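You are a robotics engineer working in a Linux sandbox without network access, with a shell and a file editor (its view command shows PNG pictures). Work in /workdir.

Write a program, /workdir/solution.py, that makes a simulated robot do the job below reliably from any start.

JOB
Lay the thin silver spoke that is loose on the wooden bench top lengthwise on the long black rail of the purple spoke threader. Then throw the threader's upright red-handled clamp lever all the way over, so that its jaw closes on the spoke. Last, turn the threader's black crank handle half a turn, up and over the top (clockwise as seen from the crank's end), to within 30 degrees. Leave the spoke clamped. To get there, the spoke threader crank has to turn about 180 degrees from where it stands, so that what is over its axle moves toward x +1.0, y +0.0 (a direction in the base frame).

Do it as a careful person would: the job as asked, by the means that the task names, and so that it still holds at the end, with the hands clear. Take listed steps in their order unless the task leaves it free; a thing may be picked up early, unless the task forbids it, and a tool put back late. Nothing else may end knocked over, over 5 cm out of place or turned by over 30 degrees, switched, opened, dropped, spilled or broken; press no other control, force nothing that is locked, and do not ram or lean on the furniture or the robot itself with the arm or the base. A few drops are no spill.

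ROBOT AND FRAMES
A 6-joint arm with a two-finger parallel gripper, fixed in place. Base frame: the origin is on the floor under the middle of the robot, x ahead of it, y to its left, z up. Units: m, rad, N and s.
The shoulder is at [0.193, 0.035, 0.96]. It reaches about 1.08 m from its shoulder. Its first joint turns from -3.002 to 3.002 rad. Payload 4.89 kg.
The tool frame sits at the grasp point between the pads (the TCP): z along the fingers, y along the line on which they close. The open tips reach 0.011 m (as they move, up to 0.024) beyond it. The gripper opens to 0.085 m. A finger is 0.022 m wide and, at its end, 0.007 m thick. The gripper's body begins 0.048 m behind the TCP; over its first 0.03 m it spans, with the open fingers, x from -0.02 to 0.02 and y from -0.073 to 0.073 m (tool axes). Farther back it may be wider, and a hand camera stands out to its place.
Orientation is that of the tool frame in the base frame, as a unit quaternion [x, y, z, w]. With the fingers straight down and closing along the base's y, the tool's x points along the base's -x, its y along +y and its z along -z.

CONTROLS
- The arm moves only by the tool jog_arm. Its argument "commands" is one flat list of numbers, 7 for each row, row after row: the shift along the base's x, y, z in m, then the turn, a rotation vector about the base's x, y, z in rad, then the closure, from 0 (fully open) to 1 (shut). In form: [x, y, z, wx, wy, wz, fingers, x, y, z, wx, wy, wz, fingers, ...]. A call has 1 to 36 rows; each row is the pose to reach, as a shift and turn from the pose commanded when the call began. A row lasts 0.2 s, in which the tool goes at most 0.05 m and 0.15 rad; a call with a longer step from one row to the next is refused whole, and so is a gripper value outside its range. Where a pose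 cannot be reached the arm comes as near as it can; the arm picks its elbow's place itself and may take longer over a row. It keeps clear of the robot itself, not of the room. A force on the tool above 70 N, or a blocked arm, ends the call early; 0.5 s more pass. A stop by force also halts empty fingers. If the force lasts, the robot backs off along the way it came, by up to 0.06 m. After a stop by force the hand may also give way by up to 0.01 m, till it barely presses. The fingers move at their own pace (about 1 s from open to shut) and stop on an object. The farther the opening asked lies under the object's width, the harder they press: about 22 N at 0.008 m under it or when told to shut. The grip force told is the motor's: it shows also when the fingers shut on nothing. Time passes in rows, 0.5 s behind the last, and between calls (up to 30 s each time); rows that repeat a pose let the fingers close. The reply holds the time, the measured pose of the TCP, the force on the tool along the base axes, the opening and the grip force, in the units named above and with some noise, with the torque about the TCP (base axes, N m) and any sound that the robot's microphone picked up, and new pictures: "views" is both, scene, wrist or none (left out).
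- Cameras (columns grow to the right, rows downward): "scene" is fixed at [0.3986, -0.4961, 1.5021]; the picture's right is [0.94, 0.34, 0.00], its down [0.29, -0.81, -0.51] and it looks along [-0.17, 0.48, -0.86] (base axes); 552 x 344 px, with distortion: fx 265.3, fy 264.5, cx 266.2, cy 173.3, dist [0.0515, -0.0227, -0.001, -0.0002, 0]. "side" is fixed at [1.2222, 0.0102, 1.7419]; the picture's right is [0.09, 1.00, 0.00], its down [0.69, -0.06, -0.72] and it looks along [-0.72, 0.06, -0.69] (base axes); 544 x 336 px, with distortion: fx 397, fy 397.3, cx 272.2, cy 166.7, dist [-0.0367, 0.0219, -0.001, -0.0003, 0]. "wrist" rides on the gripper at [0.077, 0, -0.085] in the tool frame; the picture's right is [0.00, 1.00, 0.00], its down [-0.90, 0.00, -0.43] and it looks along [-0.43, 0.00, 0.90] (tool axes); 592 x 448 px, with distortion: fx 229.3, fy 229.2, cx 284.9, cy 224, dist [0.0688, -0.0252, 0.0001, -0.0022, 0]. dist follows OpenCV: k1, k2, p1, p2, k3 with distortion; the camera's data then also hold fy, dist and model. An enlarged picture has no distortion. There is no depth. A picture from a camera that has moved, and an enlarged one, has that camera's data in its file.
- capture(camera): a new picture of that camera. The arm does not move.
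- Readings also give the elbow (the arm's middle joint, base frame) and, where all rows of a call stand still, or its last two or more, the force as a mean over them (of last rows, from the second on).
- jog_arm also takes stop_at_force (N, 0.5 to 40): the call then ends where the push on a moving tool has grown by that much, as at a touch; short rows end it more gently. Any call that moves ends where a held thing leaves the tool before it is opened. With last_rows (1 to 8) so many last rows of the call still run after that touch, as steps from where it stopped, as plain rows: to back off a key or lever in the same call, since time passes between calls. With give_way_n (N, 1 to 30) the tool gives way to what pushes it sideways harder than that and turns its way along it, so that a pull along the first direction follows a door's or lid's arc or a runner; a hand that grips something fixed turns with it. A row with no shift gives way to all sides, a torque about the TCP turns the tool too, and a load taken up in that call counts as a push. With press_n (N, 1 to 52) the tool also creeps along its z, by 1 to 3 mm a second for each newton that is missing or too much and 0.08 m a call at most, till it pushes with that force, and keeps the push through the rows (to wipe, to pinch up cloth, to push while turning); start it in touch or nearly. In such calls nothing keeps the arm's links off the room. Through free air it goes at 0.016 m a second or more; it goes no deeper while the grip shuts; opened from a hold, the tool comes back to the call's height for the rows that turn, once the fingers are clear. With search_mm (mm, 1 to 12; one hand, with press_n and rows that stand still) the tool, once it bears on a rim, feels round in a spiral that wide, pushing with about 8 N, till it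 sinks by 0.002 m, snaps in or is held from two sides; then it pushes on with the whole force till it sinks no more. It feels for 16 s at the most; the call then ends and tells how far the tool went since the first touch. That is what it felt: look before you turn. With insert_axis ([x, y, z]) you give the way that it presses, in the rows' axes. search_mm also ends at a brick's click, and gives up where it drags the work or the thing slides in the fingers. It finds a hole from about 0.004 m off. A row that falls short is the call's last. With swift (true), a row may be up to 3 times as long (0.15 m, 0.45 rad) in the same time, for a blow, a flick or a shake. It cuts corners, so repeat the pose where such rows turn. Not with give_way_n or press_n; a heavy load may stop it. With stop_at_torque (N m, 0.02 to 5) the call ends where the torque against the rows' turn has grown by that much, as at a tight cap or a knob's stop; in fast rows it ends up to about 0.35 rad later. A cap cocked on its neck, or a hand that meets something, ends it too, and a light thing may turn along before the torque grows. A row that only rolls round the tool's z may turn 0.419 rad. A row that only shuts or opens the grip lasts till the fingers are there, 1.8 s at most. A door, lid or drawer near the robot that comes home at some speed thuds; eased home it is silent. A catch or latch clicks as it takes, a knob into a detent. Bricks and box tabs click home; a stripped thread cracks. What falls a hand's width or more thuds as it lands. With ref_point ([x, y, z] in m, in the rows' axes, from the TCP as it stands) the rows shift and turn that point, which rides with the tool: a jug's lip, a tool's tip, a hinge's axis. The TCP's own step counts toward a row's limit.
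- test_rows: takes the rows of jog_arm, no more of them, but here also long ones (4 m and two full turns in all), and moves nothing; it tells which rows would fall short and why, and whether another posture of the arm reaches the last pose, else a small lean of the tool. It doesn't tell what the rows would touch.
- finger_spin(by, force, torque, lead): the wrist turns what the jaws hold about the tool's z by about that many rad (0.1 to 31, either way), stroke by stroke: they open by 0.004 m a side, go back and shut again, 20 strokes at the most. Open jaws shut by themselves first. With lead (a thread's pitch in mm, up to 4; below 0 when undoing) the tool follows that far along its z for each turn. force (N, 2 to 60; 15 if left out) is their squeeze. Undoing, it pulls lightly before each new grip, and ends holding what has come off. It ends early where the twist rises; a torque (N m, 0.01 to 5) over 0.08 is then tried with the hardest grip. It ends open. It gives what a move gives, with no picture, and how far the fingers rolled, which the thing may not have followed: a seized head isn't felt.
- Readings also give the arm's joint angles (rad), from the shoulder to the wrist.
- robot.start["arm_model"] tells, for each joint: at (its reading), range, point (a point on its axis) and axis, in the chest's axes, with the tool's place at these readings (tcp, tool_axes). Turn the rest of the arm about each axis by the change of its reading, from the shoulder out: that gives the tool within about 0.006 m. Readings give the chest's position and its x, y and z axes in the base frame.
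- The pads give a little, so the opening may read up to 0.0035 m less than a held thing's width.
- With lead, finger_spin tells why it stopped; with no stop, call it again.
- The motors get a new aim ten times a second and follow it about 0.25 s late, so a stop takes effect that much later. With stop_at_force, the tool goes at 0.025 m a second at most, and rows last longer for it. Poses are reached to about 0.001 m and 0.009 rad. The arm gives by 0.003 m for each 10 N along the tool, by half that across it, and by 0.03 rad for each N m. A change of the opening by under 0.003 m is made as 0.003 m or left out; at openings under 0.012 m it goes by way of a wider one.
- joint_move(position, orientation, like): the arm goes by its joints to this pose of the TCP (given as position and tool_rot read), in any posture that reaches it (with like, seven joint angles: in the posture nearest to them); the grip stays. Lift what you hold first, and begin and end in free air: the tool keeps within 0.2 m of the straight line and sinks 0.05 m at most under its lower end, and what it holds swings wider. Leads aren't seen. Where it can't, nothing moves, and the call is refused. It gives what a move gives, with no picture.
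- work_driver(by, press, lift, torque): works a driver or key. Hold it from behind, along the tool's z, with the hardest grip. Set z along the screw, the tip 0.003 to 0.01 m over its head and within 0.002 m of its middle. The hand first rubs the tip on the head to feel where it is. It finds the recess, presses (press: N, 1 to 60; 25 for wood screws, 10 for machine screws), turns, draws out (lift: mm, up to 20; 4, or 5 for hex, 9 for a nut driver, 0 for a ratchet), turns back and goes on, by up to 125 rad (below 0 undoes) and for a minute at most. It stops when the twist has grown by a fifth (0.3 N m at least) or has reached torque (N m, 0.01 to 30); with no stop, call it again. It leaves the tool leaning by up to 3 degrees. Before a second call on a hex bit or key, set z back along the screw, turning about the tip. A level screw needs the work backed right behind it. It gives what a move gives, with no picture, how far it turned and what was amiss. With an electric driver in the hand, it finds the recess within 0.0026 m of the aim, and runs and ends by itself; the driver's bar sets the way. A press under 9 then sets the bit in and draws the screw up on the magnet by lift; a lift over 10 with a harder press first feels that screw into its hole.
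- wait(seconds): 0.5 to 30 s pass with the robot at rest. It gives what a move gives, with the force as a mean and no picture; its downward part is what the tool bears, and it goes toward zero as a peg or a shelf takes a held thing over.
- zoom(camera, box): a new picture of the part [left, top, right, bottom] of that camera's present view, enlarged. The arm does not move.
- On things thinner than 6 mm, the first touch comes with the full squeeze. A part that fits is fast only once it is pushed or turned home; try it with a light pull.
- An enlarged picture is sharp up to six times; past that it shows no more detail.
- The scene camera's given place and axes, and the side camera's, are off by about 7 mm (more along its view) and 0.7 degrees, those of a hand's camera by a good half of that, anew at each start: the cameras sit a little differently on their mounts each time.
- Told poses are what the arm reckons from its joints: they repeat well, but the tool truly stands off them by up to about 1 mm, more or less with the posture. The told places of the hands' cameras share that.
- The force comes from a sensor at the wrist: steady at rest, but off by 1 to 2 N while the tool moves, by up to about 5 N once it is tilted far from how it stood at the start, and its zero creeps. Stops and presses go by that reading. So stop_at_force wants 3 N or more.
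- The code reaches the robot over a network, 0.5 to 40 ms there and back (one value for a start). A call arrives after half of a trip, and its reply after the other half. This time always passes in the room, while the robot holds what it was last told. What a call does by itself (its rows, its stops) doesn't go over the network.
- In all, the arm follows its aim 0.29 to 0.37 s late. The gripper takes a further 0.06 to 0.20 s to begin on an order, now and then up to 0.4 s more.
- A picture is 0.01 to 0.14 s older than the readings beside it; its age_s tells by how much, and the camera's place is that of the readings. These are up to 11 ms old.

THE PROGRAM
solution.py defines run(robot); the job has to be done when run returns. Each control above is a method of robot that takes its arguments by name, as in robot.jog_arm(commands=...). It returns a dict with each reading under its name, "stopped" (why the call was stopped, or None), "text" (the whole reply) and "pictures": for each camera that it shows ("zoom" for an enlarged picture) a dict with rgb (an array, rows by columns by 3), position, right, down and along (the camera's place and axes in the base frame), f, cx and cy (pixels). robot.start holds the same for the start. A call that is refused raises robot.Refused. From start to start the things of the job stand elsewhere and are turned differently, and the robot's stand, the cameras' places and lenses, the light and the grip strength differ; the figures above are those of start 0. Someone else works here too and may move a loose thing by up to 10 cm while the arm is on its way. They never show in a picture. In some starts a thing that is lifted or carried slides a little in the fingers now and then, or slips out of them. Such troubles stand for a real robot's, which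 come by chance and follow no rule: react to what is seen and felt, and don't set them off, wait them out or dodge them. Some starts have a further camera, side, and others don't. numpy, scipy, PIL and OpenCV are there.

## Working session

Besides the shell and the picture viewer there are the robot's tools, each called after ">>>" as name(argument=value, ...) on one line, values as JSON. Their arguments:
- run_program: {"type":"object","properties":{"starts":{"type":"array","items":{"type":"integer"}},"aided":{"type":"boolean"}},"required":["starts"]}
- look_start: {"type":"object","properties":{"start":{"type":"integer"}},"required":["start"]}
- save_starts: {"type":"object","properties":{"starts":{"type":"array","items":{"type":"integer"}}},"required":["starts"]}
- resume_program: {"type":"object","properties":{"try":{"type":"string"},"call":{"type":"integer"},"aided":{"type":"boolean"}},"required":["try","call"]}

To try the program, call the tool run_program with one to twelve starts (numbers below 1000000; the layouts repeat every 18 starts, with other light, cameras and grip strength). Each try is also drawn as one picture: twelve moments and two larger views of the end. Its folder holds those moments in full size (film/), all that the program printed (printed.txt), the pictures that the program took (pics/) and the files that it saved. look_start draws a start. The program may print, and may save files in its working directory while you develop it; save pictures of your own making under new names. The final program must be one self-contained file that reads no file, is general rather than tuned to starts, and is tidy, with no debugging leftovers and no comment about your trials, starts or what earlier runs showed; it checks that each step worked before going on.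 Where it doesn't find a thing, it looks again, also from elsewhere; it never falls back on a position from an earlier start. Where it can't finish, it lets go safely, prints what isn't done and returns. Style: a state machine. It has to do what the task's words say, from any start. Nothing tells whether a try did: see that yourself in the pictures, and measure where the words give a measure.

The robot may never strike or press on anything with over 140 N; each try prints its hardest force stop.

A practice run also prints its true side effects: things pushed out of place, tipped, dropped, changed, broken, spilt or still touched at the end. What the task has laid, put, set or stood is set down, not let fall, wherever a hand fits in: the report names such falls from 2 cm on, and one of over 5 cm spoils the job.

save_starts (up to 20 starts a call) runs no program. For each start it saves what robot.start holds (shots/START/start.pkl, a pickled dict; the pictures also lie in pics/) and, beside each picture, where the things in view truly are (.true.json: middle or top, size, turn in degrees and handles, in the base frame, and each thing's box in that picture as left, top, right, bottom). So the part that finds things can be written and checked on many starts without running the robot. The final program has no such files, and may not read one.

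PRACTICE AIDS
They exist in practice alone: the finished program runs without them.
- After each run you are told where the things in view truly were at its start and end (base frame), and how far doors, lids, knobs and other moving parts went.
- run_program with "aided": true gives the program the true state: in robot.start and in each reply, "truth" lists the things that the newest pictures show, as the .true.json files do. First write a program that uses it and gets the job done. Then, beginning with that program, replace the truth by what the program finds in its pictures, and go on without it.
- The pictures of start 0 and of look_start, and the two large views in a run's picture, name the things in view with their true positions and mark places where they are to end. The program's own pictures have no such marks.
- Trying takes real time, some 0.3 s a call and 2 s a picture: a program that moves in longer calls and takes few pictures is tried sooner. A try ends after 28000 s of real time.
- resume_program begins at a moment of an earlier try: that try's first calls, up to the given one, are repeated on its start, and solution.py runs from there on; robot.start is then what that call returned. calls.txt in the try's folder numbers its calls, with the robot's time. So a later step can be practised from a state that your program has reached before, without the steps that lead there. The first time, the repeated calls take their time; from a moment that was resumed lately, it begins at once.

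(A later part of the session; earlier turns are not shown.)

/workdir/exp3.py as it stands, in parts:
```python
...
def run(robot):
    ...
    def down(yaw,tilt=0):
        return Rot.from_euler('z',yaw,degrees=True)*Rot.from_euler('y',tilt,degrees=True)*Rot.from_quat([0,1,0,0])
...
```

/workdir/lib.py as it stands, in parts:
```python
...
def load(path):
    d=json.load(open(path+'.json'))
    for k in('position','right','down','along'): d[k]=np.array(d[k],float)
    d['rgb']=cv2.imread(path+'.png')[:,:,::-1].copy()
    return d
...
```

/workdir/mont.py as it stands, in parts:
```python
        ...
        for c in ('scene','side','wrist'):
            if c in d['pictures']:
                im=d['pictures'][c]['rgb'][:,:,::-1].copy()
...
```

>>> run_program(starts=[18,21,22,23,24,25,26,27], aided=true)

```text
start 18: the program ran to its end; ended at 25 s after 27 calls; force stops 0; side effects: spoke clamp was not taken as far as it goes; picture: runs/007_start18/film.png
truly, at the start (base frame, m): blank spoke middle [0.658, 0.482, 0.902], turned -22.0 degrees; spoke threader rail top [0.55, -0.1, 0.96], turned -90.0 degrees; spoke clamp lever middle [0.59, -0.18, 1.002], turned to 0.0 degrees (shut 0.0, open 60.0); spoke threader crank middle [0.509, -0.353, 0.985], turned to 90.0 degrees (shut 0.0, open 360.0)
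truly, at the end (base frame, m): blank spoke middle [0.658, 0.482, 0.902], turned -22.0 degrees; spoke threader rail top [0.55, -0.1, 0.96], turned -90.0 degrees; spoke clamp lever middle [0.59, -0.18, 1.002], turned to 0.0 degrees (shut 0.0, open 60.0); spoke threader crank middle [0.509, -0.353, 0.985], turned to 90.0 degrees (shut 0.0, open 360.0)
truly, parts that move: spoke clamp lever turns from 0 (shut) to 60 (open) degrees: 0 at the start, 0 to 0 on the way, 0 at the end; spoke threader crank turns from 0 (shut) to 360 (open) degrees: 90 at the start, 90 to 90 on the way, 90 at the end; spoke clamp jaw slides from 0 (shut) to 34 (open) mm: 0 at the start, 0 to 0 on the way, 0 at the end; thread rolling die turns from 0 (shut) to 360 (open) degrees: 90 at the start, 90 to 90 on the way, 90 at the end; rotor feeler slides from 0 (shut) to 20 (open) mm: 0 at the start, 0 to 0 on the way, 0 at the end; gauge needle turns from 0 (shut) to 270 (open) degrees: 135 at the start, 135 to 135 on the way, 135 at the end

start 21: the program ran to its end; ended at 25 s after 27 calls; force stops 0; side effects: spoke clamp was not taken as far as it goes; picture: runs/007_start21/film.png
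truly, at the start (base frame, m): blank spoke middle [0.56, 0.345, 0.902], turned -99.0 degrees; spoke threader rail top [0.55, -0.1, 0.96], turned -90.0 degrees; spoke clamp lever middle [0.59, -0.18, 1.002], turned to 0.0 degrees (shut 0.0, open 60.0); spoke threader crank middle [0.509, -0.353, 0.985], turned to 90.0 degrees (shut 0.0, open 360.0)
truly, at the end (base frame, m): blank spoke middle [0.56, 0.345, 0.902], turned -99.0 degrees; spoke threader rail top [0.55, -0.1, 0.96], turned -90.0 degrees; spoke clamp lever middle [0.59, -0.18, 1.002], turned to 0.0 degrees (shut 0.0, open 60.0); spoke threader crank middle [0.509, -0.353, 0.985], turned to 90.0 degrees (shut 0.0, open 360.0)
truly, parts that move: spoke clamp lever turns from 0 (shut) to 60 (open) degrees: 0 at the start, 0 to 0 on the way, 0 at the end; spoke threader crank turns from 0 (shut) to 360 (open) degrees: 90 at the start, 90 to 90 on the way, 90 at the end; spoke clamp jaw slides from 0 (shut) to 34 (open) mm: 0 at the start, 0 to 0 on the way, 0 at the end; thread rolling die turns from 0 (shut) to 360 (open) degrees: 90 at the start, 90 to 90 on the way, 90 at the end; rotor feeler slides from 0 (shut) to 20 (open) mm: 0 at the start, 0 to 0 on the way, 0 at the end; gauge needle turns from 0 (shut) to 270 (open) degrees: 135 at the start, 135 to 135 on the way, 135 at the end

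start 22: the program ran to its end; ended at 25 s after 27 calls; force stops 0; side effects: spoke clamp was not taken as far as it goes; picture: runs/007_start22/film.png
truly, at the start (base frame, m): blank spoke middle [0.485, 0.559, 0.902], turned 149.0 degrees; spoke threader rail top [0.6, -0.05, 0.96], turned -90.0 degrees; spoke clamp lever middle [0.64, -0.13, 1.002], turned to 0.0 degrees (shut 0.0, open 60.0); spoke threader crank middle [0.559, -0.303, 0.985], turned to 90.0 degrees (shut 0.0, open 360.0); spoke clamp jaw middle [0.572, -0.13, 0.965], slid to 0.0 (shut 0.0, open 0.034); thread rolling die middle [0.614, -0.204, 0.962], turned to 90.0 degrees (shut 0.0, open 360.0)
truly, at the end (base frame, m): blank spoke middle [0.485, 0.559, 0.902], turned 149.0 degrees; spoke threader rail top [0.6, -0.05, 0.96], turned -90.0 degrees; spoke clamp lever middle [0.64, -0.13, 1.002], turned to 0.0 degrees (shut 0.0, open 60.0); spoke threader crank middle [0.559, -0.303, 0.985], turned to 90.0 degrees (shut 0.0, open 360.0)
truly, parts that move: spoke clamp lever turns from 0 (shut) to 60 (open) degrees: 0 at the start, 0 to 0 on the way, 0 at the end; spoke threader crank turns from 0 (shut) to 360 (open) degrees: 90 at the start, 90 to 90 on the way, 90 at the end; spoke clamp jaw slides from 0 (shut) to 34 (open) mm: 0 at the start, 0 to 0 on the way, 0 at the end; thread rolling die turns from 0 (shut) to 360 (open) degrees: 90 at the start, 90 to 90 on the way, 90 at the end

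start 23: the program ran to its end; ended at 25 s after 27 calls; force stops 0; side effects: spoke clamp was not taken as far as it goes; picture: runs/007_start23/film.png
truly, at the start (base frame, m): blank spoke middle [0.5, 0.532, 0.902], turned -38.0 degrees; spoke threader rail top [0.6, -0.05, 0.96], turned -90.0 degrees; spoke clamp lever middle [0.64, -0.13, 1.002], turned to 0.0 degrees (shut 0.0, open 60.0); spoke threader crank middle [0.559, -0.303, 0.985], turned to 90.0 degrees (shut 0.0, open 360.0); spoke clamp jaw middle [0.572, -0.13, 0.965], slid to 0.0 (shut 0.0, open 0.034); thread rolling die middle [0.614, -0.204, 0.962], turned to 90.0 degrees (shut 0.0, open 360.0)
truly, at the end (base frame, m): blank spoke middle [0.5, 0.532, 0.902], turned -38.0 degrees; spoke threader rail top [0.6, -0.05, 0.96], turned -90.0 degrees; spoke clamp lever middle [0.64, -0.13, 1.002], turned to 0.0 degrees (shut 0.0, open 60.0); spoke threader crank middle [0.559, -0.303, 0.985], turned to 90.0 degrees (shut 0.0, open 360.0)
truly, parts that move: spoke clamp lever turns from 0 (shut) to 60 (open) degrees: 0 at the start, 0 to 0 on the way, 0 at the end; spoke threader crank turns from 0 (shut) to 360 (open) degrees: 90 at the start, 90 to 90 on the way, 90 at the end; spoke clamp jaw slides from 0 (shut) to 34 (open) mm: 0 at the start, 0 to 0 on the way, 0 at the end; thread rolling die turns from 0 (shut) to 360 (open) degrees: 90 at the start, 90 to 90 on the way, 90 at the end

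start 24: the program ran to its end; ended at 26 s after 27 calls; force stops 0; side effects: spoke clamp was not taken as far as it goes; picture: runs/007_start24/film.png
truly, at the start (base frame, m): blank spoke middle [0.622, 0.195, 0.902], turned -27.0 degrees; spoke threader rail top [0.55, -0.1, 0.96], turned -90.0 degrees; spoke clamp lever middle [0.59, -0.18, 1.002], turned to 0.0 degrees (shut 0.0, open 60.0); spoke threader crank middle [0.509, -0.353, 0.985], turned to 90.0 degrees (shut 0.0, open 360.0); spoke clamp jaw middle [0.522, -0.18, 0.965], slid to 0.0 (shut 0.0, open 0.034)
truly, at the end (base frame, m): blank spoke middle [0.622, 0.195, 0.902], turned -27.0 degrees; spoke threader rail top [0.55, -0.1, 0.96], turned -90.0 degrees; spoke clamp lever middle [0.59, -0.18, 1.002], turned to 0.0 degrees (shut 0.0, open 60.0); spoke threader crank middle [0.509, -0.353, 0.985], turned to 90.0 degrees (shut 0.0, open 360.0)
truly, parts that move: spoke clamp lever turns from 0 (shut) to 60 (open) degrees: 0 at the start, 0 to 0 on the way, 0 at the end; spoke threader crank turns from 0 (shut) to 360 (open) degrees: 90 at the start, 90 to 90 on the way, 90 at the end; spoke clamp jaw slides from 0 (shut) to 34 (open) mm: 0 at the start, 0 to 0 on the way, 0 at the end; thread rolling die turns from 0 (shut) to 360 (open) degrees: 90 at the start, 90 to 90 on the way, 90 at the end; rotor feeler slides from 0 (shut) to 20 (open) mm: 0 at the start, 0 to 0 on the way, 0 at the end

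start 25: the program ran to its end; ended at 26 s after 27 calls; force stops 0; side effects: spoke clamp was not taken as far as it goes; picture: runs/007_start25/film.png
truly, at the start (base frame, m): blank spoke middle [0.837, -0.255, 0.902], turned -4.0 degrees; spoke threader rail top [0.389, -0.46, 0.96], turned -135.0 degrees; spoke clamp lever middle [0.361, -0.545, 1.002], turned to 0.0 degrees (shut 0.0, open 60.0); spoke threader crank middle [0.181, -0.609, 0.985], turned to 90.0 degrees (shut 0.0, open 360.0); spoke clamp jaw middle [0.312, -0.496, 0.965], slid to 0.0 (shut 0.0, open 0.034); gauge needle middle [0.79, -0.302, 1.07], turned to 135.0 degrees (shut 0.0, open 270.0); rotor on the gauge middle [0.788, -0.411, 1.05], turned to 0.0 degrees (shut 0.0, open 360.0); rotor feeler middle [0.77, -0.31, 0.995], slid to 0.0 (shut 0.0, open 0.02); rag middle [0.589, -0.515, 0.903], its own corners [[0.588, -0.612, 0.906], [0.687, -0.516, 0.905], [0.591, -0.416, 0.903], [0.491, -0.513, 0.904]], 100% lying open; thread rolling die middle [0.29, -0.579, 0.962], turned to 90.0 degrees (shut 0.0, open 360.0)
truly, at the end (base frame, m): blank spoke middle [0.837, -0.255, 0.902], turned -4.0 degrees; spoke threader rail top [0.389, -0.46, 0.96], turned -135.0 degrees; spoke clamp lever middle [0.361, -0.545, 1.002], turned to 0.0 degrees (shut 0.0, open 60.0); spoke threader crank middle [0.181, -0.609, 0.985], turned to 90.0 degrees (shut 0.0, open 360.0)
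truly, parts that move: spoke clamp lever turns from 0 (shut) to 60 (open) degrees: 0 at the start, 0 to 0 on the way, 0 at the end; spoke threader crank turns from 0 (shut) to 360 (open) degrees: 90 at the start, 90 to 90 on the way, 90 at the end; spoke clamp jaw slides from 0 (shut) to 34 (open) mm: 0 at the start, 0 to 0 on the way, 0 at the end; gauge needle turns from 0 (shut) to 270 (open) degrees: 135 at the start, 135 to 135 on the way, 135 at the end; rotor on the gauge turns from 0 (shut) to 360 (open) degrees: 0 at the start, 0 to 0 on the way, 0 at the end; rotor feeler slides from 0 (shut) to 20 (open) mm: 0 at the start, 0 to 0 on the way, 0 at the end; thread rolling die turns from 0 (shut) to 360 (open) degrees: 90 at the start, 90 to 90 on the way, 90 at the end

start 26: the program ran to its end; ended at 28 s after 27 calls; force stops 0; side effects: spoke clamp was not taken as far as it goes; picture: runs/007_start26/film.png
truly, at the start (base frame, m): blank spoke middle [0.467, -0.233, 0.902], turned 50.0 degrees; spoke threader rail top [0.6, -0.35, 0.96], turned -90.0 degrees; spoke clamp lever middle [0.64, -0.43, 1.002], turned to 0.0 degrees (shut 0.0, open 60.0); spoke threader crank middle [0.559, -0.603, 0.985], turned to 90.0 degrees (shut 0.0, open 360.0); gauge needle middle [0.772, 0.045, 1.07], turned to 135.0 degrees (shut 0.0, open 270.0); rotor feeler middle [0.764, 0.025, 0.995], slid to 0.0 (shut 0.0, open 0.02); rotor on the gauge middle [0.847, -0.033, 1.05], turned to 0.0 degrees (shut 0.0, open 360.0)
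truly, at the end (base frame, m): blank spoke middle [0.467, -0.233, 0.902], turned 50.0 degrees; spoke threader rail top [0.6, -0.35, 0.96], turned -90.0 degrees; spoke clamp lever middle [0.64, -0.43, 1.002], turned to 0.0 degrees (shut 0.0, open 60.0); spoke threader crank middle [0.559, -0.603, 0.985], turned to 90.0 degrees (shut 0.0, open 360.0)
truly, parts that move: spoke clamp lever turns from 0 (shut) to 60 (open) degrees: 0 at the start, 0 to 0 on the way, 0 at the end; spoke threader crank turns from 0 (shut) to 360 (open) degrees: 90 at the start, 90 to 90 on the way, 90 at the end; gauge needle turns from 0 (shut) to 270 (open) degrees: 135 at the start, 135 to 135 on the way, 135 at the end; rotor feeler slides from 0 (shut) to 20 (open) mm: 0 at the start, 0 to 0 on the way, 0 at the end; rotor on the gauge turns from 0 (shut) to 360 (open) degrees: 0 at the start, 0 to 0 on the way, 0 at the end; spoke clamp jaw slides from 0 (shut) to 34 (open) mm: 0 at the start, 0 to 0 on the way, 0 at the end; thread rolling die turns from 0 (shut) to 360 (open) degrees: 90 at the start, 90 to 90 on the way, 90 at the end

start 27: the program ran to its end; ended at 25 s after 27 calls; force stops 0; side effects: spoke clamp was not taken as far as it goes; picture: runs/007_start27/film.png
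truly, at the start (base frame, m): blank spoke middle [0.493, 0.302, 0.902], turned 29.0 degrees; spoke threader rail top [0.55, -0.15, 0.96], turned -90.0 degrees; spoke clamp lever middle [0.59, -0.23, 1.002], turned to 0.0 degrees (shut 0.0, open 60.0); spoke threader crank middle [0.509, -0.403, 0.985], turned to 90.0 degrees (shut 0.0, open 360.0); spoke clamp jaw middle [0.522, -0.23, 0.965], slid to 0.0 (shut 0.0, open 0.034); thread rolling die middle [0.565, -0.304, 0.962], turned to 90.0 degrees (shut 0.0, open 360.0)
truly, at the end (base frame, m): blank spoke middle [0.493, 0.302, 0.902], turned 29.0 degrees; spoke threader rail top [0.55, -0.15, 0.96], turned -90.0 degrees; spoke clamp lever middle [0.59, -0.23, 1.002], turned to 0.0 degrees (shut 0.0, open 60.0); spoke threader crank middle [0.509, -0.403, 0.985], turned to 90.0 degrees (shut 0.0, open 360.0)
truly, parts that move: spoke clamp lever turns from 0 (shut) to 60 (open) degrees: 0 at the start, 0 to 0 on the way, 0 at the end; spoke threader crank turns from 0 (shut) to 360 (open) degrees: 90 at the start, 90 to 90 on the way, 90 at the end; spoke clamp jaw slides from 0 (shut) to 34 (open) mm: 0 at the start, 0 to 0 on the way, 0 at the end; thread rolling die turns from 0 (shut) to 360 (open) degrees: 90 at the start, 90 to 90 on the way, 90 at the end; rotor feeler slides from 0 (shut) to 20 (open) mm: 0 at the start, 0 to 0 on the way, 0 at the end; rotor on the gauge turns from 0 (shut) to 360 (open) degrees: 0 at the start, 0 to 0 on the way, 0 at the end; gauge needle turns from 0 (shut) to 270 (open) degrees: 135 at the start, 135 to 135 on the way, 135 at the end
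```

>>> run_program(starts=[28,29,30,31,32,33,35,19], aided=true)

```text
start 28: the program ran to its end; ended at 25 s after 27 calls; force stops 0; side effects: spoke clamp was not taken as far as it goes; picture: runs/008_start28/film.png
truly, at the start (base frame, m): blank spoke middle [0.363, 0.357, 0.902], turned -67.0 degrees; spoke threader rail top [0.55, -0.1, 0.96], turned -90.0 degrees; spoke clamp lever middle [0.59, -0.18, 1.002], turned to 0.0 degrees (shut 0.0, open 60.0); spoke threader crank middle [0.509, -0.353, 0.985], turned to 90.0 degrees (shut 0.0, open 360.0); spoke clamp jaw middle [0.522, -0.18, 0.965], slid to 0.0 (shut 0.0, open 0.034); rotor feeler middle [0.714, 0.275, 0.995], slid to 0.0 (shut 0.0, open 0.02); rotor on the gauge middle [0.797, 0.217, 1.05], turned to 0.0 degrees (shut 0.0, open 360.0); rag middle [0.73, 0.003, 0.903], its own corners [[0.799, -0.066, 0.906], [0.801, 0.071, 0.905], [0.662, 0.074, 0.903], [0.66, -0.065, 0.904]], 100% lying open; thread rolling die middle [0.564, -0.254, 0.962], turned to 90.0 degrees (shut 0.0, open 360.0)
truly, at the end (base frame, m): blank spoke middle [0.363, 0.357, 0.902], turned -67.0 degrees; spoke threader rail top [0.55, -0.1, 0.96], turned -90.0 degrees; spoke clamp lever middle [0.59, -0.18, 1.002], turned to 0.0 degrees (shut 0.0, open 60.0); spoke threader crank middle [0.509, -0.353, 0.985], turned to 90.0 degrees (shut 0.0, open 360.0)
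truly, parts that move: spoke clamp lever turns from 0 (shut) to 60 (open) degrees: 0 at the start, 0 to 0 on the way, 0 at the end; spoke threader crank turns from 0 (shut) to 360 (open) degrees: 90 at the start, 90 to 90 on the way, 90 at the end; spoke clamp jaw slides from 0 (shut) to 34 (open) mm: 0 at the start, 0 to 0 on the way, 0 at the end; rotor feeler slides from 0 (shut) to 20 (open) mm: 0 at the start, 0 to 0 on the way, 0 at the end; rotor on the gauge turns from 0 (shut) to 360 (open) degrees: 0 at the start, 0 to 0 on the way, 0 at the end; thread rolling die turns from 0 (shut) to 360 (open) degrees: 90 at the start, 90 to 90 on the way, 90 at the end; gauge needle turns from 0 (shut) to 270 (open) degrees: 135 at the start, 135 to 135 on the way, 135 at the end

start 29: the program ran to its end; ended at 26 s after 27 calls; force stops 0; side effects: spoke clamp was not taken as far as it goes; picture: runs/008_start29/film.png
truly, at the start (base frame, m): blank spoke middle [0.742, -0.234, 0.902], turned -149.0 degrees; spoke threader rail top [0.353, -0.424, 0.96], turned -135.0 degrees; spoke clamp lever middle [0.325, -0.509, 1.002], turned to 0.0 degrees (shut 0.0, open 60.0); spoke threader crank middle [0.145, -0.574, 0.985], turned to 90.0 degrees (shut 0.0, open 360.0); spoke clamp jaw middle [0.277, -0.461, 0.965], slid to 0.0 (shut 0.0, open 0.034)
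truly, at the end (base frame, m): blank spoke middle [0.742, -0.234, 0.902], turned -149.0 degrees; spoke threader rail top [0.353, -0.424, 0.96], turned -135.0 degrees; spoke clamp lever middle [0.325, -0.509, 1.002], turned to 0.0 degrees (shut 0.0, open 60.0); spoke threader crank middle [0.145, -0.574, 0.985], turned to 90.0 degrees (shut 0.0, open 360.0)
truly, parts that move: spoke clamp lever turns from 0 (shut) to 60 (open) degrees: 0 at the start, 0 to 0 on the way, 0 at the end; spoke threader crank turns from 0 (shut) to 360 (open) degrees: 90 at the start, 90 to 90 on the way, 90 at the end; spoke clamp jaw slides from 0 (shut) to 34 (open) mm: 0 at the start, 0 to 0 on the way, 0 at the end; thread rolling die turns from 0 (shut) to 360 (open) degrees: 90 at the start, 90 to 90 on the way, 90 at the end

start 30: the program ran to its end; ended at 25 s after 27 calls; force stops 0; side effects: spoke clamp was not taken as far as it goes; picture: runs/008_start30/film.png
truly, at the start (base frame, m): blank spoke middle [0.605, 0.528, 0.902], turned -13.0 degrees; spoke threader rail top [0.55, -0.1, 0.96], turned -90.0 degrees; spoke clamp lever middle [0.59, -0.18, 1.002], turned to 0.0 degrees (shut 0.0, open 60.0); spoke threader crank middle [0.509, -0.353, 0.985], turned to 90.0 degrees (shut 0.0, open 360.0); spoke clamp jaw middle [0.522, -0.18, 0.965], slid to 0.0 (shut 0.0, open 0.034); thread rolling die middle [0.564, -0.254, 0.962], turned to 90.0 degrees (shut 0.0, open 360.0)
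truly, at the end (base frame, m): blank spoke middle [0.605, 0.528, 0.902], turned -13.0 degrees; spoke threader rail top [0.55, -0.1, 0.96], turned -90.0 degrees; spoke clamp lever middle [0.59, -0.18, 1.002], turned to 0.0 degrees (shut 0.0, open 60.0); spoke threader crank middle [0.509, -0.353, 0.985], turned to 90.0 degrees (shut 0.0, open 360.0)
truly, parts that move: spoke clamp lever turns from 0 (shut) to 60 (open) degrees: 0 at the start, 0 to 0 on the way, 0 at the end; spoke threader crank turns from 0 (shut) to 360 (open) degrees: 90 at the start, 90 to 90 on the way, 90 at the end; spoke clamp jaw slides from 0 (shut) to 34 (open) mm: 0 at the start, 0 to 0 on the way, 0 at the end; thread rolling die turns from 0 (shut) to 360 (open) degrees: 90 at the start, 90 to 90 on the way, 90 at the end; rotor feeler slides from 0 (shut) to 20 (open) mm: 0 at the start, 0 to 0 on the way, 0 at the end

start 31: the program ran to its end; ended at 26 s after 27 calls; force stops 0; side effects: spoke clamp was not taken as far as it goes; picture: runs/008_start31/film.png
truly, at the start (base frame, m): blank spoke middle [0.466, 0.518, 0.902], turned 135.0 degrees; spoke threader rail top [0.6, -0.05, 0.96], turned -90.0 degrees; spoke clamp lever middle [0.64, -0.13, 1.002], turned to 0.0 degrees (shut 0.0, open 60.0); spoke threader crank middle [0.559, -0.303, 0.985], turned to 90.0 degrees (shut 0.0, open 360.0); spoke clamp jaw middle [0.572, -0.13, 0.965], slid to 0.0 (shut 0.0, open 0.034)
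truly, at the end (base frame, m): blank spoke middle [0.466, 0.518, 0.902], turned 135.0 degrees; spoke threader rail top [0.6, -0.05, 0.96], turned -90.0 degrees; spoke clamp lever middle [0.64, -0.13, 1.002], turned to 0.0 degrees (shut 0.0, open 60.0); spoke threader crank middle [0.559, -0.303, 0.985], turned to 90.0 degrees (shut 0.0, open 360.0)
truly, parts that move: spoke clamp lever turns from 0 (shut) to 60 (open) degrees: 0 at the start, 0 to 0 on the way, 0 at the end; spoke threader crank turns from 0 (shut) to 360 (open) degrees: 90 at the start, 90 to 90 on the way, 90 at the end; spoke clamp jaw slides from 0 (shut) to 34 (open) mm: 0 at the start, 0 to 0 on the way, 0 at the end; thread rolling die turns from 0 (shut) to 360 (open) degrees: 90 at the start, 90 to 90 on the way, 90 at the end

start 32: the program ran to its end; ended at 26 s after 27 calls; force stops 0; side effects: spoke clamp was not taken as far as it goes; picture: runs/008_start32/film.png
truly, at the start (base frame, m): blank spoke middle [0.633, 0.445, 0.902], turned -62.0 degrees; spoke threader rail top [0.55, -0.1, 0.96], turned -90.0 degrees; spoke clamp lever middle [0.59, -0.18, 1.002], turned to 0.0 degrees (shut 0.0, open 60.0); spoke threader crank middle [0.509, -0.353, 0.985], turned to 90.0 degrees (shut 0.0, open 360.0); spoke clamp jaw middle [0.522, -0.18, 0.965], slid to 0.0 (shut 0.0, open 0.034); thread rolling die middle [0.564, -0.254, 0.962], turned to 90.0 degrees (shut 0.0, open 360.0)
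truly, at the end (base frame, m): blank spoke middle [0.633, 0.445, 0.902], turned -62.0 degrees; spoke threader rail top [0.55, -0.1, 0.96], turned -90.0 degrees; spoke clamp lever middle [0.59, -0.18, 1.002], turned to 0.0 degrees (shut 0.0, open 60.0); spoke threader crank middle [0.509, -0.353, 0.985], turned to 90.0 degrees (shut 0.0, open 360.0)
truly, parts that move: spoke clamp lever turns from 0 (shut) to 60 (open) degrees: 0 at the start, 0 to 0 on the way, 0 at the end; spoke threader crank turns from 0 (shut) to 360 (open) degrees: 90 at the start, 90 to 90 on the way, 90 at the end; spoke clamp jaw slides from 0 (shut) to 34 (open) mm: 0 at the start, 0 to 0 on the way, 0 at the end; thread rolling die turns from 0 (shut) to 360 (open) degrees: 90 at the start, 90 to 90 on the way, 90 at the end; rotor feeler slides from 0 (shut) to 20 (open) mm: 0 at the start, 0 to 0 on the way, 0 at the end; gauge needle turns from 0 (shut) to 270 (open) degrees: 135 at the start, 135 to 135 on the way, 135 at the end

start 33: the program ran to its end; ended at 25 s after 27 calls; force stops 0; side effects: spoke clamp was not taken as far as it goes; picture: runs/008_start33/film.png
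truly, at the start (base frame, m): blank spoke middle [0.572, 0.423, 0.902], turned -84.0 degrees; spoke threader rail top [0.55, -0.05, 0.96], turned -90.0 degrees; spoke clamp lever middle [0.59, -0.13, 1.002], turned to 0.0 degrees (shut 0.0, open 60.0); spoke threader crank middle [0.509, -0.303, 0.985], turned to 90.0 degrees (shut 0.0, open 360.0); gauge needle middle [0.722, 0.345, 1.07], turned to 135.0 degrees (shut 0.0, open 270.0); rotor feeler middle [0.714, 0.325, 0.995], slid to 0.0 (shut 0.0, open 0.02); rotor on the gauge middle [0.797, 0.267, 1.05], turned to 0.0 degrees (shut 0.0, open 360.0)
truly, at the end (base frame, m): blank spoke middle [0.572, 0.423, 0.902], turned -84.0 degrees; spoke threader rail top [0.55, -0.05, 0.96], turned -90.0 degrees; spoke clamp lever middle [0.59, -0.13, 1.002], turned to 0.0 degrees (shut 0.0, open 60.0); spoke threader crank middle [0.509, -0.303, 0.985], turned to 90.0 degrees (shut 0.0, open 360.0)
truly, parts that move: spoke clamp lever turns from 0 (shut) to 60 (open) degrees: 0 at the start, 0 to 0 on the way, 0 at the end; spoke threader crank turns from 0 (shut) to 360 (open) degrees: 90 at the start, 90 to 90 on the way, 90 at the end; gauge needle turns from 0 (shut) to 270 (open) degrees: 135 at the start, 135 to 135 on the way, 135 at the end; rotor feeler slides from 0 (shut) to 20 (open) mm: 0 at the start, 0 to 0 on the way, 0 at the end; rotor on the gauge turns from 0 (shut) to 360 (open) degrees: 0 at the start, 0 to 0 on the way, 0 at the end; spoke clamp jaw slides from 0 (shut) to 34 (open) mm: 0 at the start, 0 to 0 on the way, 0 at the end; thread rolling die turns from 0 (shut) to 360 (open) degrees: 90 at the start, 90 to 90 on the way, 90 at the end

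start 35: the program ran to its end; ended at 26 s after 27 calls; force stops 0; side effects: spoke clamp was not taken as far as it goes; picture: runs/008_start35/film.png
truly, at the start (base frame, m): blank spoke middle [0.413, 0.447, 0.902], turned -69.0 degrees; spoke threader rail top [0.6, -0.1, 0.96], turned -90.0 degrees; spoke clamp lever middle [0.64, -0.18, 1.002], turned to 0.0 degrees (shut 0.0, open 60.0); spoke threader crank middle [0.559, -0.353, 0.985], turned to 90.0 degrees (shut 0.0, open 360.0); spoke clamp jaw middle [0.572, -0.18, 0.965], slid to 0.0 (shut 0.0, open 0.034); thread rolling die middle [0.614, -0.254, 0.962], turned to 90.0 degrees (shut 0.0, open 360.0)
truly, at the end (base frame, m): blank spoke middle [0.413, 0.447, 0.902], turned -69.0 degrees; spoke threader rail top [0.6, -0.1, 0.96], turned -90.0 degrees; spoke clamp lever middle [0.64, -0.18, 1.002], turned to 0.0 degrees (shut 0.0, open 60.0); spoke threader crank middle [0.559, -0.353, 0.985], turned to 90.0 degrees (shut 0.0, open 360.0)
truly, parts that move: spoke clamp lever turns from 0 (shut) to 60 (open) degrees: 0 at the start, 0 to 0 on the way, 0 at the end; spoke threader crank turns from 0 (shut) to 360 (open) degrees: 90 at the start, 90 to 90 on the way, 90 at the end; spoke clamp jaw slides from 0 (shut) to 34 (open) mm: 0 at the start, 0 to 0 on the way, 0 at the end; thread rolling die turns from 0 (shut) to 360 (open) degrees: 90 at the start, 90 to 90 on the way, 90 at the end

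start 19: the simulator could not run this start; take another
```

```bash
cd /workdir
cat > data.py <<'E'
import pickle,glob,numpy as np,re
def runs():
    out={}
    for p in sorted(glob.glob('runs/00[78]_start*/log.pkl')):
        out[int(re.search(r'start(\d+)',p).group(1))]=p
    return out
def get(s):
    log=pickle.load(open(runs()[s],'rb'))
    D={};last=None;k=0
    for tag,r in log:
        if tag=='zoom': D[f'{last}z{k}']=dict(r['pictures']['zoom'],rep=D[last]['rep']);k+=1
        elif tag=='start':
            for c,v in r['pictures'].items(): D[c]=dict(v,rep=r)
            D['truth']={t['name']:t for t in r['truth']}
        elif r.get('pictures'):
            D[tag]=dict(r['pictures']['wrist'],rep=r);last=tag;k=0
    return D
def sheet(ims,cols,out,scale=1,labels=None):
    import cv2
    ims=[cv2.resize(np.ascontiguousarray(i if i.ndim==3 else np.dstack([i]*3)),None,fx=scale,fy=scale,interpolation=cv2.INTER_AREA) for i in ims]
    if labels:
        for i,l in zip(ims,labels): cv2.putText(i,str(l),(4,14),0,0.45,(0,255,0),1)
    H=max(i.shape[0] for i in ims);W=max(i.shape[1] for i in ims)
    ims=[np.pad(i,((0,H-i.shape[0]),(0,W-i.shape[1]),(0,0))) for i in ims]
    while len(ims)%cols: ims.append(np.zeros((H,W,3),np.uint8))
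    cv2.imwrite(out,np.vstack([np.hstack(ims[i:i+cols]) for i in range(0,len(ims),cols)])[:,:,::-1])
E
python3 - <<'E'
from data import *
ims=[];L=[]
for s in (18,25,29):
    D=get(s)
    for k in ('Az0','S32','S64','S96'):
        ims.append(D[k]['rgb']);L.append(f'{s} {k}')
sheet(ims,4,'v/a.png',0.75,L)
E
```

```text
(no output)
```

View /workdir/v/a.png

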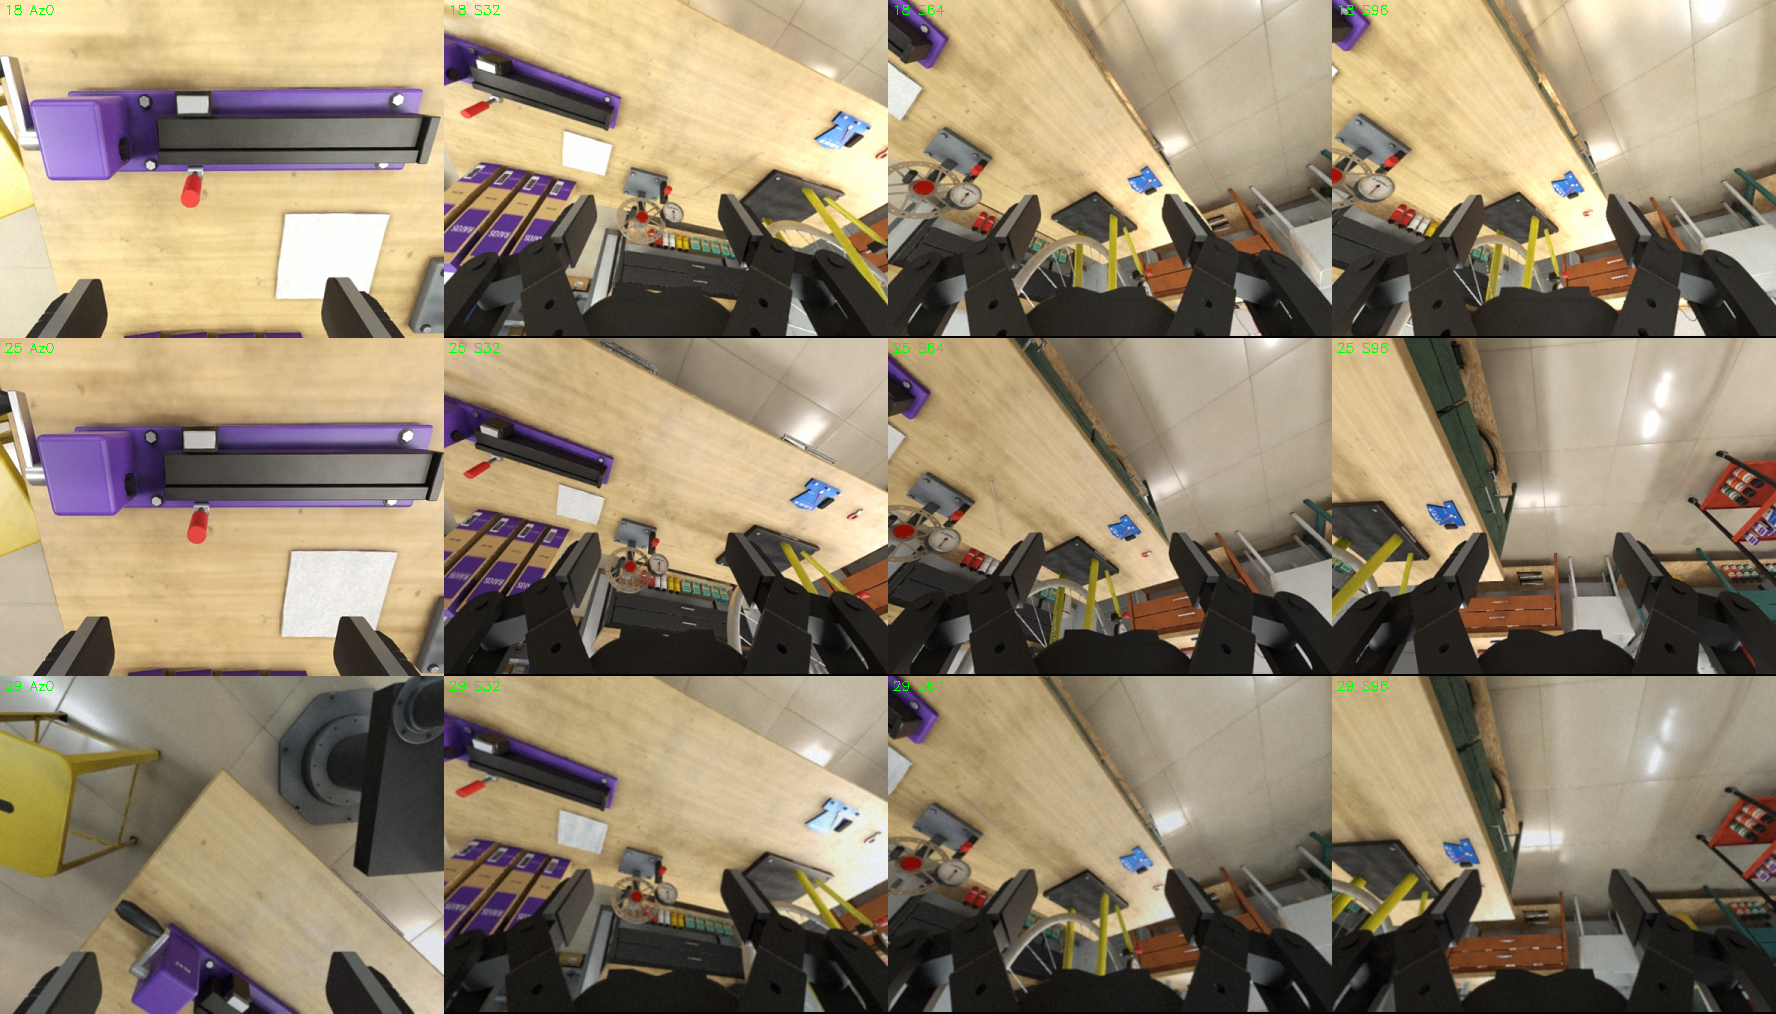

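```bash
cd /workdir; cat runs/00[78]_start*/printed.txt | cut -c1-250 | sort | uniq -c; python3 - <<'E'
from data import *
for s,k in ((18,'S96'),(29,'A'),(29,'B')):
    print(get(s)[k]['rep']['text'])
E
```

```text
time: 25.3
position: [0.261, 0.3241, 1.2997]
tool_rot: [-0.482, 0.866, 0.062, 0.114]
ft_force: [0.7, 0.3, -0.4]
ft_torque: [-0.01, 0.07, 0.03]
gripper_width: 0.0853
grasp_force: 0.0
joint angles: [0.585, -0.4, 0.0, 1.553, 1.391, 1.464, -0.419]
elbow: [-0.0819, -0.0849, 1.3509]
out of reach, approached as far as the arm can: row 2 (row 2: the arm would meet the robot's body; short by 0.022 m and 0.052 rad)
joints allow a turn about the tool's z of: [3.491, -2.618]
chest position: [-0.0001, -0.0001, 0.96]
chest axes: [[1.0, 0.0, 0.0], [0.0, 1.0, 0.0], [0.0, 0.0, 1.0]]
time: 1.1
position: [0.0291, -0.4758, 1.2291]
tool_rot: [0.04, 0.999, 0.0, 0.0]
ft_force: [-0.3, -0.4, 0.0]
ft_torque: [0.04, -0.04, 0.0]
gripper_width: 0.0853
grasp_force: 0.0
joint angles: [-1.922, -0.058, 0.0, 1.405, 1.347, 1.571, -1.841]
elbow: [0.0751, 0.0209, 1.384]
out of reach, approached as far as the arm can: row 2 (row 2: the arm would meet the robot's body; short by 0.033 m and 0.07 rad)
joints allow a turn about the tool's z of: [4.887, -1.222]
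chest position: [0.0002, -0.0001, 0.9601]
chest axes: [[1.0, 0.0, 0.0], [0.0, 1.0, 0.0], [0.0, 0.0, 1.0]]
time: 6.2
position: [0.2612, -0.5159, 1.1396]
tool_rot: [0.924, 0.383, 0.001, -0.001]
ft_force: [-0.1, 0.0, 0.0]
mean force: [0.33, -0.19, -0.16]
ft_torque: [0.01, -0.01, 0.0]
gripper_width: 0.0853
grasp_force: 0.0
joint angles: [-1.443, 0.108, 0.0, 1.464, 1.571, 1.571, 0.913]
elbow: [0.0731, -0.0439, 1.3829]
joints allow a turn about the tool's z of: [2.094, -3.84]
chest position: [0.0002, -0.0001, 0.9601]
chest axes: [[1.0, 0.0, 0.0], [0.0, 1.0, 0.0], [0.0, 0.0, 1.0]]
```

```bash
cd /workdir; mkdir -p src; cat > src/a_base.py <<'E'
import cv2
import numpy as np
from scipy import ndimage
from scipy.optimize import least_squares
from scipy.spatial.transform import Rotation

UP = np.array([0.0, 0.0, 1.0])


def unit(v):
    return v / np.maximum(np.linalg.norm(v, axis=-1, keepdims=True), 1e-12)


def wrap(angle):
    return (angle + np.pi) % (2 * np.pi) - np.pi


def turn(axis, angle):
    return Rotation.from_rotvec(np.asarray(axis, float) * angle).as_matrix()


def heading(angle):
    return np.array([np.cos(angle), np.sin(angle), 0.0])


def bearing(v):
    return float(np.arctan2(v[1], v[0]))


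def ramp(x, low, high):
    return np.clip((x - low) / (high - low), 0.0, 1.0)


def sample(image, px, outside=0.0):
    """Bilinear values of an image at pixel positions of any shape."""
    flat = np.nan_to_num(px.reshape(-1, 2), nan=-9.0).astype(np.float32)
    grid = np.pad(flat, ((0, -len(flat) % 1024), (0, 0))).reshape(-1, 1024, 2)
    out = cv2.remap(image, grid, None, cv2.INTER_LINEAR, borderValue=(outside,) * 4)
    return out.reshape((-1,) + image.shape[2:])[:len(flat)].reshape(px.shape[:-1] + image.shape[2:])


class Frame:
    """An upright frame: a place and a turn about the vertical."""

    def __init__(self, origin, yaw):
        self.origin = np.array(origin, float)
        self.yaw = float(yaw)
        self.axes = turn(UP, yaw)

    def out(self, points):
        return np.asarray(points, float) @ self.axes.T + self.origin

    def into(self, points):
        return (np.asarray(points, float) - self.origin) @ self.axes


class Solid:
    """A box with rounded edges, given by its extents; it may be swung about an axle along y."""

    def __init__(self, colour, xs, ys, zs, rounding=0.0, axle=(0, 0, 0), swing=0.0):
        low, high = np.array([xs, ys, zs], float).T
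        self.colour = colour
        self.rounding = rounding
        self.half = np.maximum((high - low) / 2 - rounding, 0.0)
        self.axes = turn([0, 1, 0], swing)
        self.centre = self.axes @ ((low + high) / 2 - axle) + axle

    def distance(self, points):
        q = np.abs((points - self.centre) @ self.axes) - self.half
        outside = np.sqrt((np.maximum(q, 0.0) ** 2).sum(-1))
        return outside + np.minimum(q.max(-1), 0.0) - self.rounding

    def edge_marks(self, spacing):
        """Points along the edges, in units of the half size, and the axis along which each runs."""
        marks, runs = [], []
        for a in range(3):
            count = int(2 * self.half[a] / spacing)
            others = [b for b in range(3) if b != a]
            sides = [(-1, 1) if self.half[b] > 1e-4 else (0,) for b in others]
            for first in sides[0]:
                for second in sides[1]:
                    for t in (np.arange(count) + 0.5) / max(count, 1) * 2 - 1:
                        mark = np.full(3, t)
                        mark[others] = first, second
                        marks.append(mark)
                        runs.append(a)
        return np.reshape(marks, (-1, 3)), np.array(runs, int)

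    def place(self, marks):
        return (marks * self.half) @ self.axes.T + self.centre


def trace(solids, origin, rays):
    """Index of the solid that each ray meets first (-1 for none), and how far away."""
    reach = np.zeros(len(rays))
    met = np.full(len(rays), -1)
    live = np.arange(len(rays))
    while len(live):
        points = origin + rays[live] * reach[live, None]
        gaps = np.array([s.distance(points) for s in solids])
        gap = gaps.min(0)
        hit = gap <= 0
        met[live[hit]] = gaps.argmin(0)[hit]
        reach[live] += np.where(hit, 0.0, np.maximum(gap, 0.001))
        live = live[~hit & (points[:, 2] > 0) & (reach[live] < 2.5)]
    return met, reach


class View:
    """A picture and its camera. `mount` corrects the told place and axes, in the camera's axes."""

    def __init__(self, picture, mount=None):
        self.rgb = np.asarray(picture["rgb"], np.float32)
        self.size = np.array(self.rgb.shape[1::-1])
        self.focal = np.array([picture["f"], picture.get("fy") or picture["f"]], float)
        self.middle = np.array([picture["cx"], picture["cy"]], float)
        dist = picture.get("dist")
        self.dist = np.zeros(5) if dist is None else np.array(dist, float)
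        self.told_position = np.array(picture["position"], float)
        told = np.array([picture["right"], picture["down"], picture["along"]], float).T
        self.told_axes = Rotation.from_matrix(told).as_matrix()
        self.free = np.ones(self.rgb.shape[:2], np.float32)
        self._colours = None
        self.set_mount(np.zeros(6) if mount is None else mount)

    def set_mount(self, mount):
        self.position = self.told_position + self.told_axes @ mount[:3]
        self.axes = self.told_axes @ Rotation.from_rotvec(mount[3:]).as_matrix()

    def depth(self, points):
        return (points - self.position) @ self.axes[:, 2]

    def project(self, points):
        """Pixel positions; not a number for points behind or far beside the camera."""
        local = (points - self.position) @ self.axes
        depth = np.maximum(local[..., 2], 1e-6)
        x, y = local[..., 0] / depth, local[..., 1] / depth
        r2 = x * x + y * y
        r2 = np.where(r2 < 3.2, r2, np.nan)
        k1, k2, p1, p2, k3 = self.dist
        radial = 1 + r2 * (k1 + r2 * (k2 + r2 * k3))
        u = x * radial + 2 * p1 * x * y + p2 * (r2 + 2 * x * x)
        v = y * radial + p1 * (r2 + 2 * y * y) + 2 * p2 * x * y
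        return np.stack([u, v], -1) * self.focal + self.middle

    def rays(self, px):
        flat = ((np.asarray(px, float) - self.middle) / self.focal).reshape(-1, 1, 2)
        if self.dist.any() and len(flat):
            flat = cv2.undistortPoints(flat, np.eye(3), self.dist)
        flat = flat.reshape(-1, 2)
        return unit(np.c_[flat, np.ones(len(flat))]) @ self.axes.T

    def on_level(self, px, height):
        rays = self.rays(px)
        return self.position + rays * ((height - self.position[2]) / np.minimum(rays[:, 2:], -1e-3))

    def shows(self, px):
        return sample(self.free, px) > 0.99

    @property
    def colours(self):
        """For each colour, how much each pixel is of it (0 to 1)."""
        if self._colours is None:
            r, g, b = np.moveaxis(cv2.GaussianBlur(self.rgb, (0, 0), 0.7), -1, 0)
            top = np.maximum(np.maximum(r, g), b)
            scale = top + 12.0
            warm, ruddy = (g - b) / scale, (r - g) / scale
            purple = ramp(-warm, 0.08, 0.2) * ramp(ruddy, -0.02, 0.05)
            red = ramp(ruddy, 0.3, 0.45) * ramp(warm, 0.25, 0.12)
            plain = ramp(np.maximum(np.abs(warm), np.abs(ruddy)), 0.17, 0.1)
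            wood = (ramp(warm, 0.09, 0.15) * ramp(warm, 0.44, 0.36) * ramp(ruddy, 0.32, 0.25)
                    * ramp(ruddy, -0.08, -0.03) * ramp(top, 70, 110))
            self._colours = {
                "purple": purple,
                "red": red,
                "black": ramp(top, 150, 100) * np.maximum(plain, ramp(top, 60, 40)) * (1 - purple),
                "grey": plain * ramp(top, 50, 80) * ramp(top, 225, 190) * ramp(warm, 0.08, 0.03),
                "yellow": ramp(warm, 0.38, 0.5) * ramp(ruddy, 0.2, 0.12),
                "wood": np.maximum(wood, ramp(np.minimum(r, g), 238, 248) * ramp(warm, 0.02, 0.06)),
            }
        return self._colours
E
cat > fitdims.py <<'E'
import sys,pickle
exec(open('src/a_base.py').read())
from data import *
np.set_printoptions(precision=4,suppress=True,linewidth=150)
P=dict(pu=.04,pv0=-.22,pv1=.17,pw=.015,pr=.003,hu=.033,hv0=-.215,hv1=-.155,hw=.108,hr=.005,ru0=-.015,ru1=.027,rv0=-.12,rv1=.15,fw=.066,su0=-.018,su1=.028,sv1=.158,sw=.07,
 ju0=-.04,jv=.018,jw=.058,lr=.008,lw0=.09,lw1=.14,cr=.011,cv0=-.245,cv1=-.30)
def model(p):
    p=type('P',(),p)
    return [Solid('purple',(-p.pu,p.pu),(p.pv0,p.pv1),(0,p.pw),p.pr),
     Solid('purple',(-p.hu,p.hu),(p.hv0,p.hv1),(0.01,p.hw),p.hr),
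     Solid('black',(p.ru0,p.ru1),(p.rv0,p.rv1),(0.01,.06)),
     Solid('black',(0.016,p.ru1),(p.rv0,p.rv1),(0.05,p.fw)),
     Solid('black',(p.su0,p.su1),(p.rv1,p.sv1),(0.015,p.sw)),
     Solid('black',(p.ju0,-0.016),(-.08-p.jv,-.08+p.jv),(0.015,p.jw)),
     Solid('steel',(-.036,-.02),(-.095,-.065),(0.06,.07)),
     Solid('red',(.04-p.lr,.04+p.lr),(-.08-p.lr,-.08+p.lr),(p.lw0,p.lw1),p.lr),
     Solid('steel',(.033,.047),(-.088,-.072),(.053,.09)),
     Solid('black',(-.06-p.cr,-.06+p.cr),(p.cv1,p.cv0),(.085-p.cr,.085+p.cr),p.cr),
     Solid('steel',(-.067,.01),(-.242,-.216),(.075,.095))]
def matches(view,frame,solids,span):
    rows=[]
    for i,s in enumerate(solids):
        if s.colour=='steel': continue
        m,r=s.edge_marks(0.004)
        if len(m): rows.append(np.c_[np.full(len(m),i),m,s.place(m),s.axes.T[r]])
    rows=np.vstack(rows);idx=rows[:,0].astype(int)
    pts=frame.out(rows[:,4:7]);dirs=rows[:,7:10]@frame.axes.T
    side=unit(np.cross(dirs,pts-view.position))
    pts=np.r_[pts,pts];side=np.r_[side,-side];rows=np.r_[rows,rows];idx=np.r_[idx,idx];dirs=np.r_[dirs,dirs]
    rim=pts+side*np.array([s.rounding for s in solids])[idx,None]
    px=view.project(rim);ok=view.shows(px)
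    rim,side,rows,idx,px,dirs=[a[ok] for a in(rim,side,rows,idx,px,dirs)]
    eye=frame.into(view.position)
    mi,di=trace(solids,eye,unit(frame.into(rim-side*0.0012)-eye));mo,do=trace(solids,eye,unit(frame.into(rim+side*0.002)-eye))
    col=np.array([s.colour for s in solids]+['none'])
    ok=(mi==idx)&(col[mo]!=col[idx])&(col[mo]!='steel')&((mo<0)|(do>np.linalg.norm(rim-view.position,axis=1)+0.002))
    rim,side,rows,idx,px,dirs=[a[ok] for a in(rim,side,rows,idx,px,dirs)]
    t=unit(view.project(rim+dirs*1e-3)-px);n=t[:,::-1]*[1,-1];n*=np.sign(((view.project(rim+side*1e-3)-px)*n).sum(1))[:,None]
    k=int(span*view.focal[0]/np.median(view.depth(rim)))+2
    ss=np.arange(-k-3,k+4);line=px[:,None]+n[:,None]*ss[None,:,None]
    prof=sum(sample(view.rgb,line+t[:,None]*o) for o in(-1.5,0,1.5))/3
    own=np.zeros(line.shape[:2])
    for c in set(col[idx]): own[col[idx]==c]=sample(view.colours[c],line[col[idx]==c])
    g=np.linalg.norm(prof[:,2:]-prof[:,:-2],axis=2)
    sc=g[:,2:-2]*np.maximum(own[:,:-6]-own[:,6:],0)*((g[:,2:-2]>=g[:,1:-3])&(g[:,2:-2]>=g[:,3:-1]))
    j=sc.argmax(1);a=np.arange(len(j));g0,g1,g2=g[a,j+1],g[a,j+2],g[a,j+3]
    off=j-k+0.5*(g0-g2)/np.minimum(g0-2*g1+g2,-1e-6)
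    ok=(sc[a,j]>10)&view.shows(line).all(1)
    return dict(idx=idx[ok],marks=rows[ok,1:4],side=side[ok],n=n[ok],q=(px+n*off[:,None])[ok],total=len(ok))
def resid(view,frame,solids,M):
    pts=np.zeros((len(M['idx']),3))
    for i,s in enumerate(solids):
        k=M['idx']==i
        if k.any(): pts[k]=frame.out(s.place(M['marks'][k]))+M['side'][k]*s.rounding
    return np.nan_to_num(((view.project(pts)-M['q'])*M['n']).sum(1))
if __name__=='__main__':
    R={}
    for s in runs():
        if s==29: continue
        D=get(s);t=D['truth']['spoke threader rail'];F=Frame([*t['top'][:2],0.9],np.radians(t['yaw']+90))
        vs=[]
        for k in('A','B','C','Az0','Bz0','Cz0','S0z0','S0z1','S32z0'):
            v=View(D[k]);yy=(np.arange(v.size[1])-v.middle[1])/v.focal[1];v.free[yy>0.15]=0;vs.append(v)
        R[s]=(F,vs,np.zeros(6))
    for span in(0.012,0.005,0.003,0.002,0.002):
        S=model(P);MM={}
        for s,(F,vs,m) in R.items():
            MM[s]=[matches(v,F,S,span) for v in vs]
        for it in range(2):
            S=model(P)
            for s,(F,vs,m) in R.items():
                def f(x):
                    for v in vs: v.set_mount(x)
                    return np.concatenate([resid(v,F,S,M) for v,M in zip(vs,MM[s])])
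                m[:]=least_squares(f,m,loss='cauchy',f_scale=span*400,x_scale=0.003).x;f(m)
            ks=list(P);x0=np.array([P[k] for k in ks])
            def f(x):
                S=model(dict(zip(ks,x)))
                return np.concatenate([resid(v,F,S,M) for s,(F,vs,m) in R.items() for v,M in zip(vs,MM[s])]+[(x-x0)*500])
            o=least_squares(f,x0,loss='cauchy',f_scale=span*400,x_scale=0.001,diff_step=1e-3,max_nfev=8);P.update(zip(ks,o.x))
        print(span,np.median(abs(o.fun)),{k:round(float(v),4) for k,v in P.items()},flush=True)
    for s,(F,vs,m) in R.items(): print(s,m)
    pickle.dump((P,{s:r[2] for s,r in R.items()}),open('dims.pkl','wb'))
    ims=[]
    for s in(18,30):
        F,vs,m=R[s]
        for v,M in list(zip(vs,MM[s]))[3:6]:
            im=v.rgb.astype(np.uint8).copy();r=resid(v,F,model(P),M)
            for q,e in zip(M['q'],r): cv2.circle(im,(int(round(q[0])),int(round(q[1]))),1,(0,255,0) if abs(e)<1 else (255,0,0),-1)
            ims.append(im)
    sheet(ims,3,'v/a.png')
E
time python3 fitdims.py
```

```text
numpy/_core/fromnumeric.py:3860: RuntimeWarning: Mean of empty slice.
  return _methods._mean(a, axis=axis, dtype=dtype,
numpy/_core/_methods.py:144: RuntimeWarning: invalid value encountered in scalar divide
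  ret = ret.dtype.type(ret / rcount)
Traceback (most recent call last):
  File "/workdir/fitdims.py", line 68, in <module>
    MM[s]=[matches(v,F,S,span) for v in vs]
           ~~~~~~~^^^^^^^^^^^^
  File "/workdir/fitdims.py", line 39, in matches
    k=int(span*view.focal[0]/np.median(view.depth(rim)))+2
      ~~~^^^^^^^^^^^^^^^^^^^^^^^^^^^^^^^^^^^^^^^^^^^^^^^
ValueError: cannot convert float NaN to integer

real	0m2.769s
user	0m1.953s
sys	0m0.857s
```

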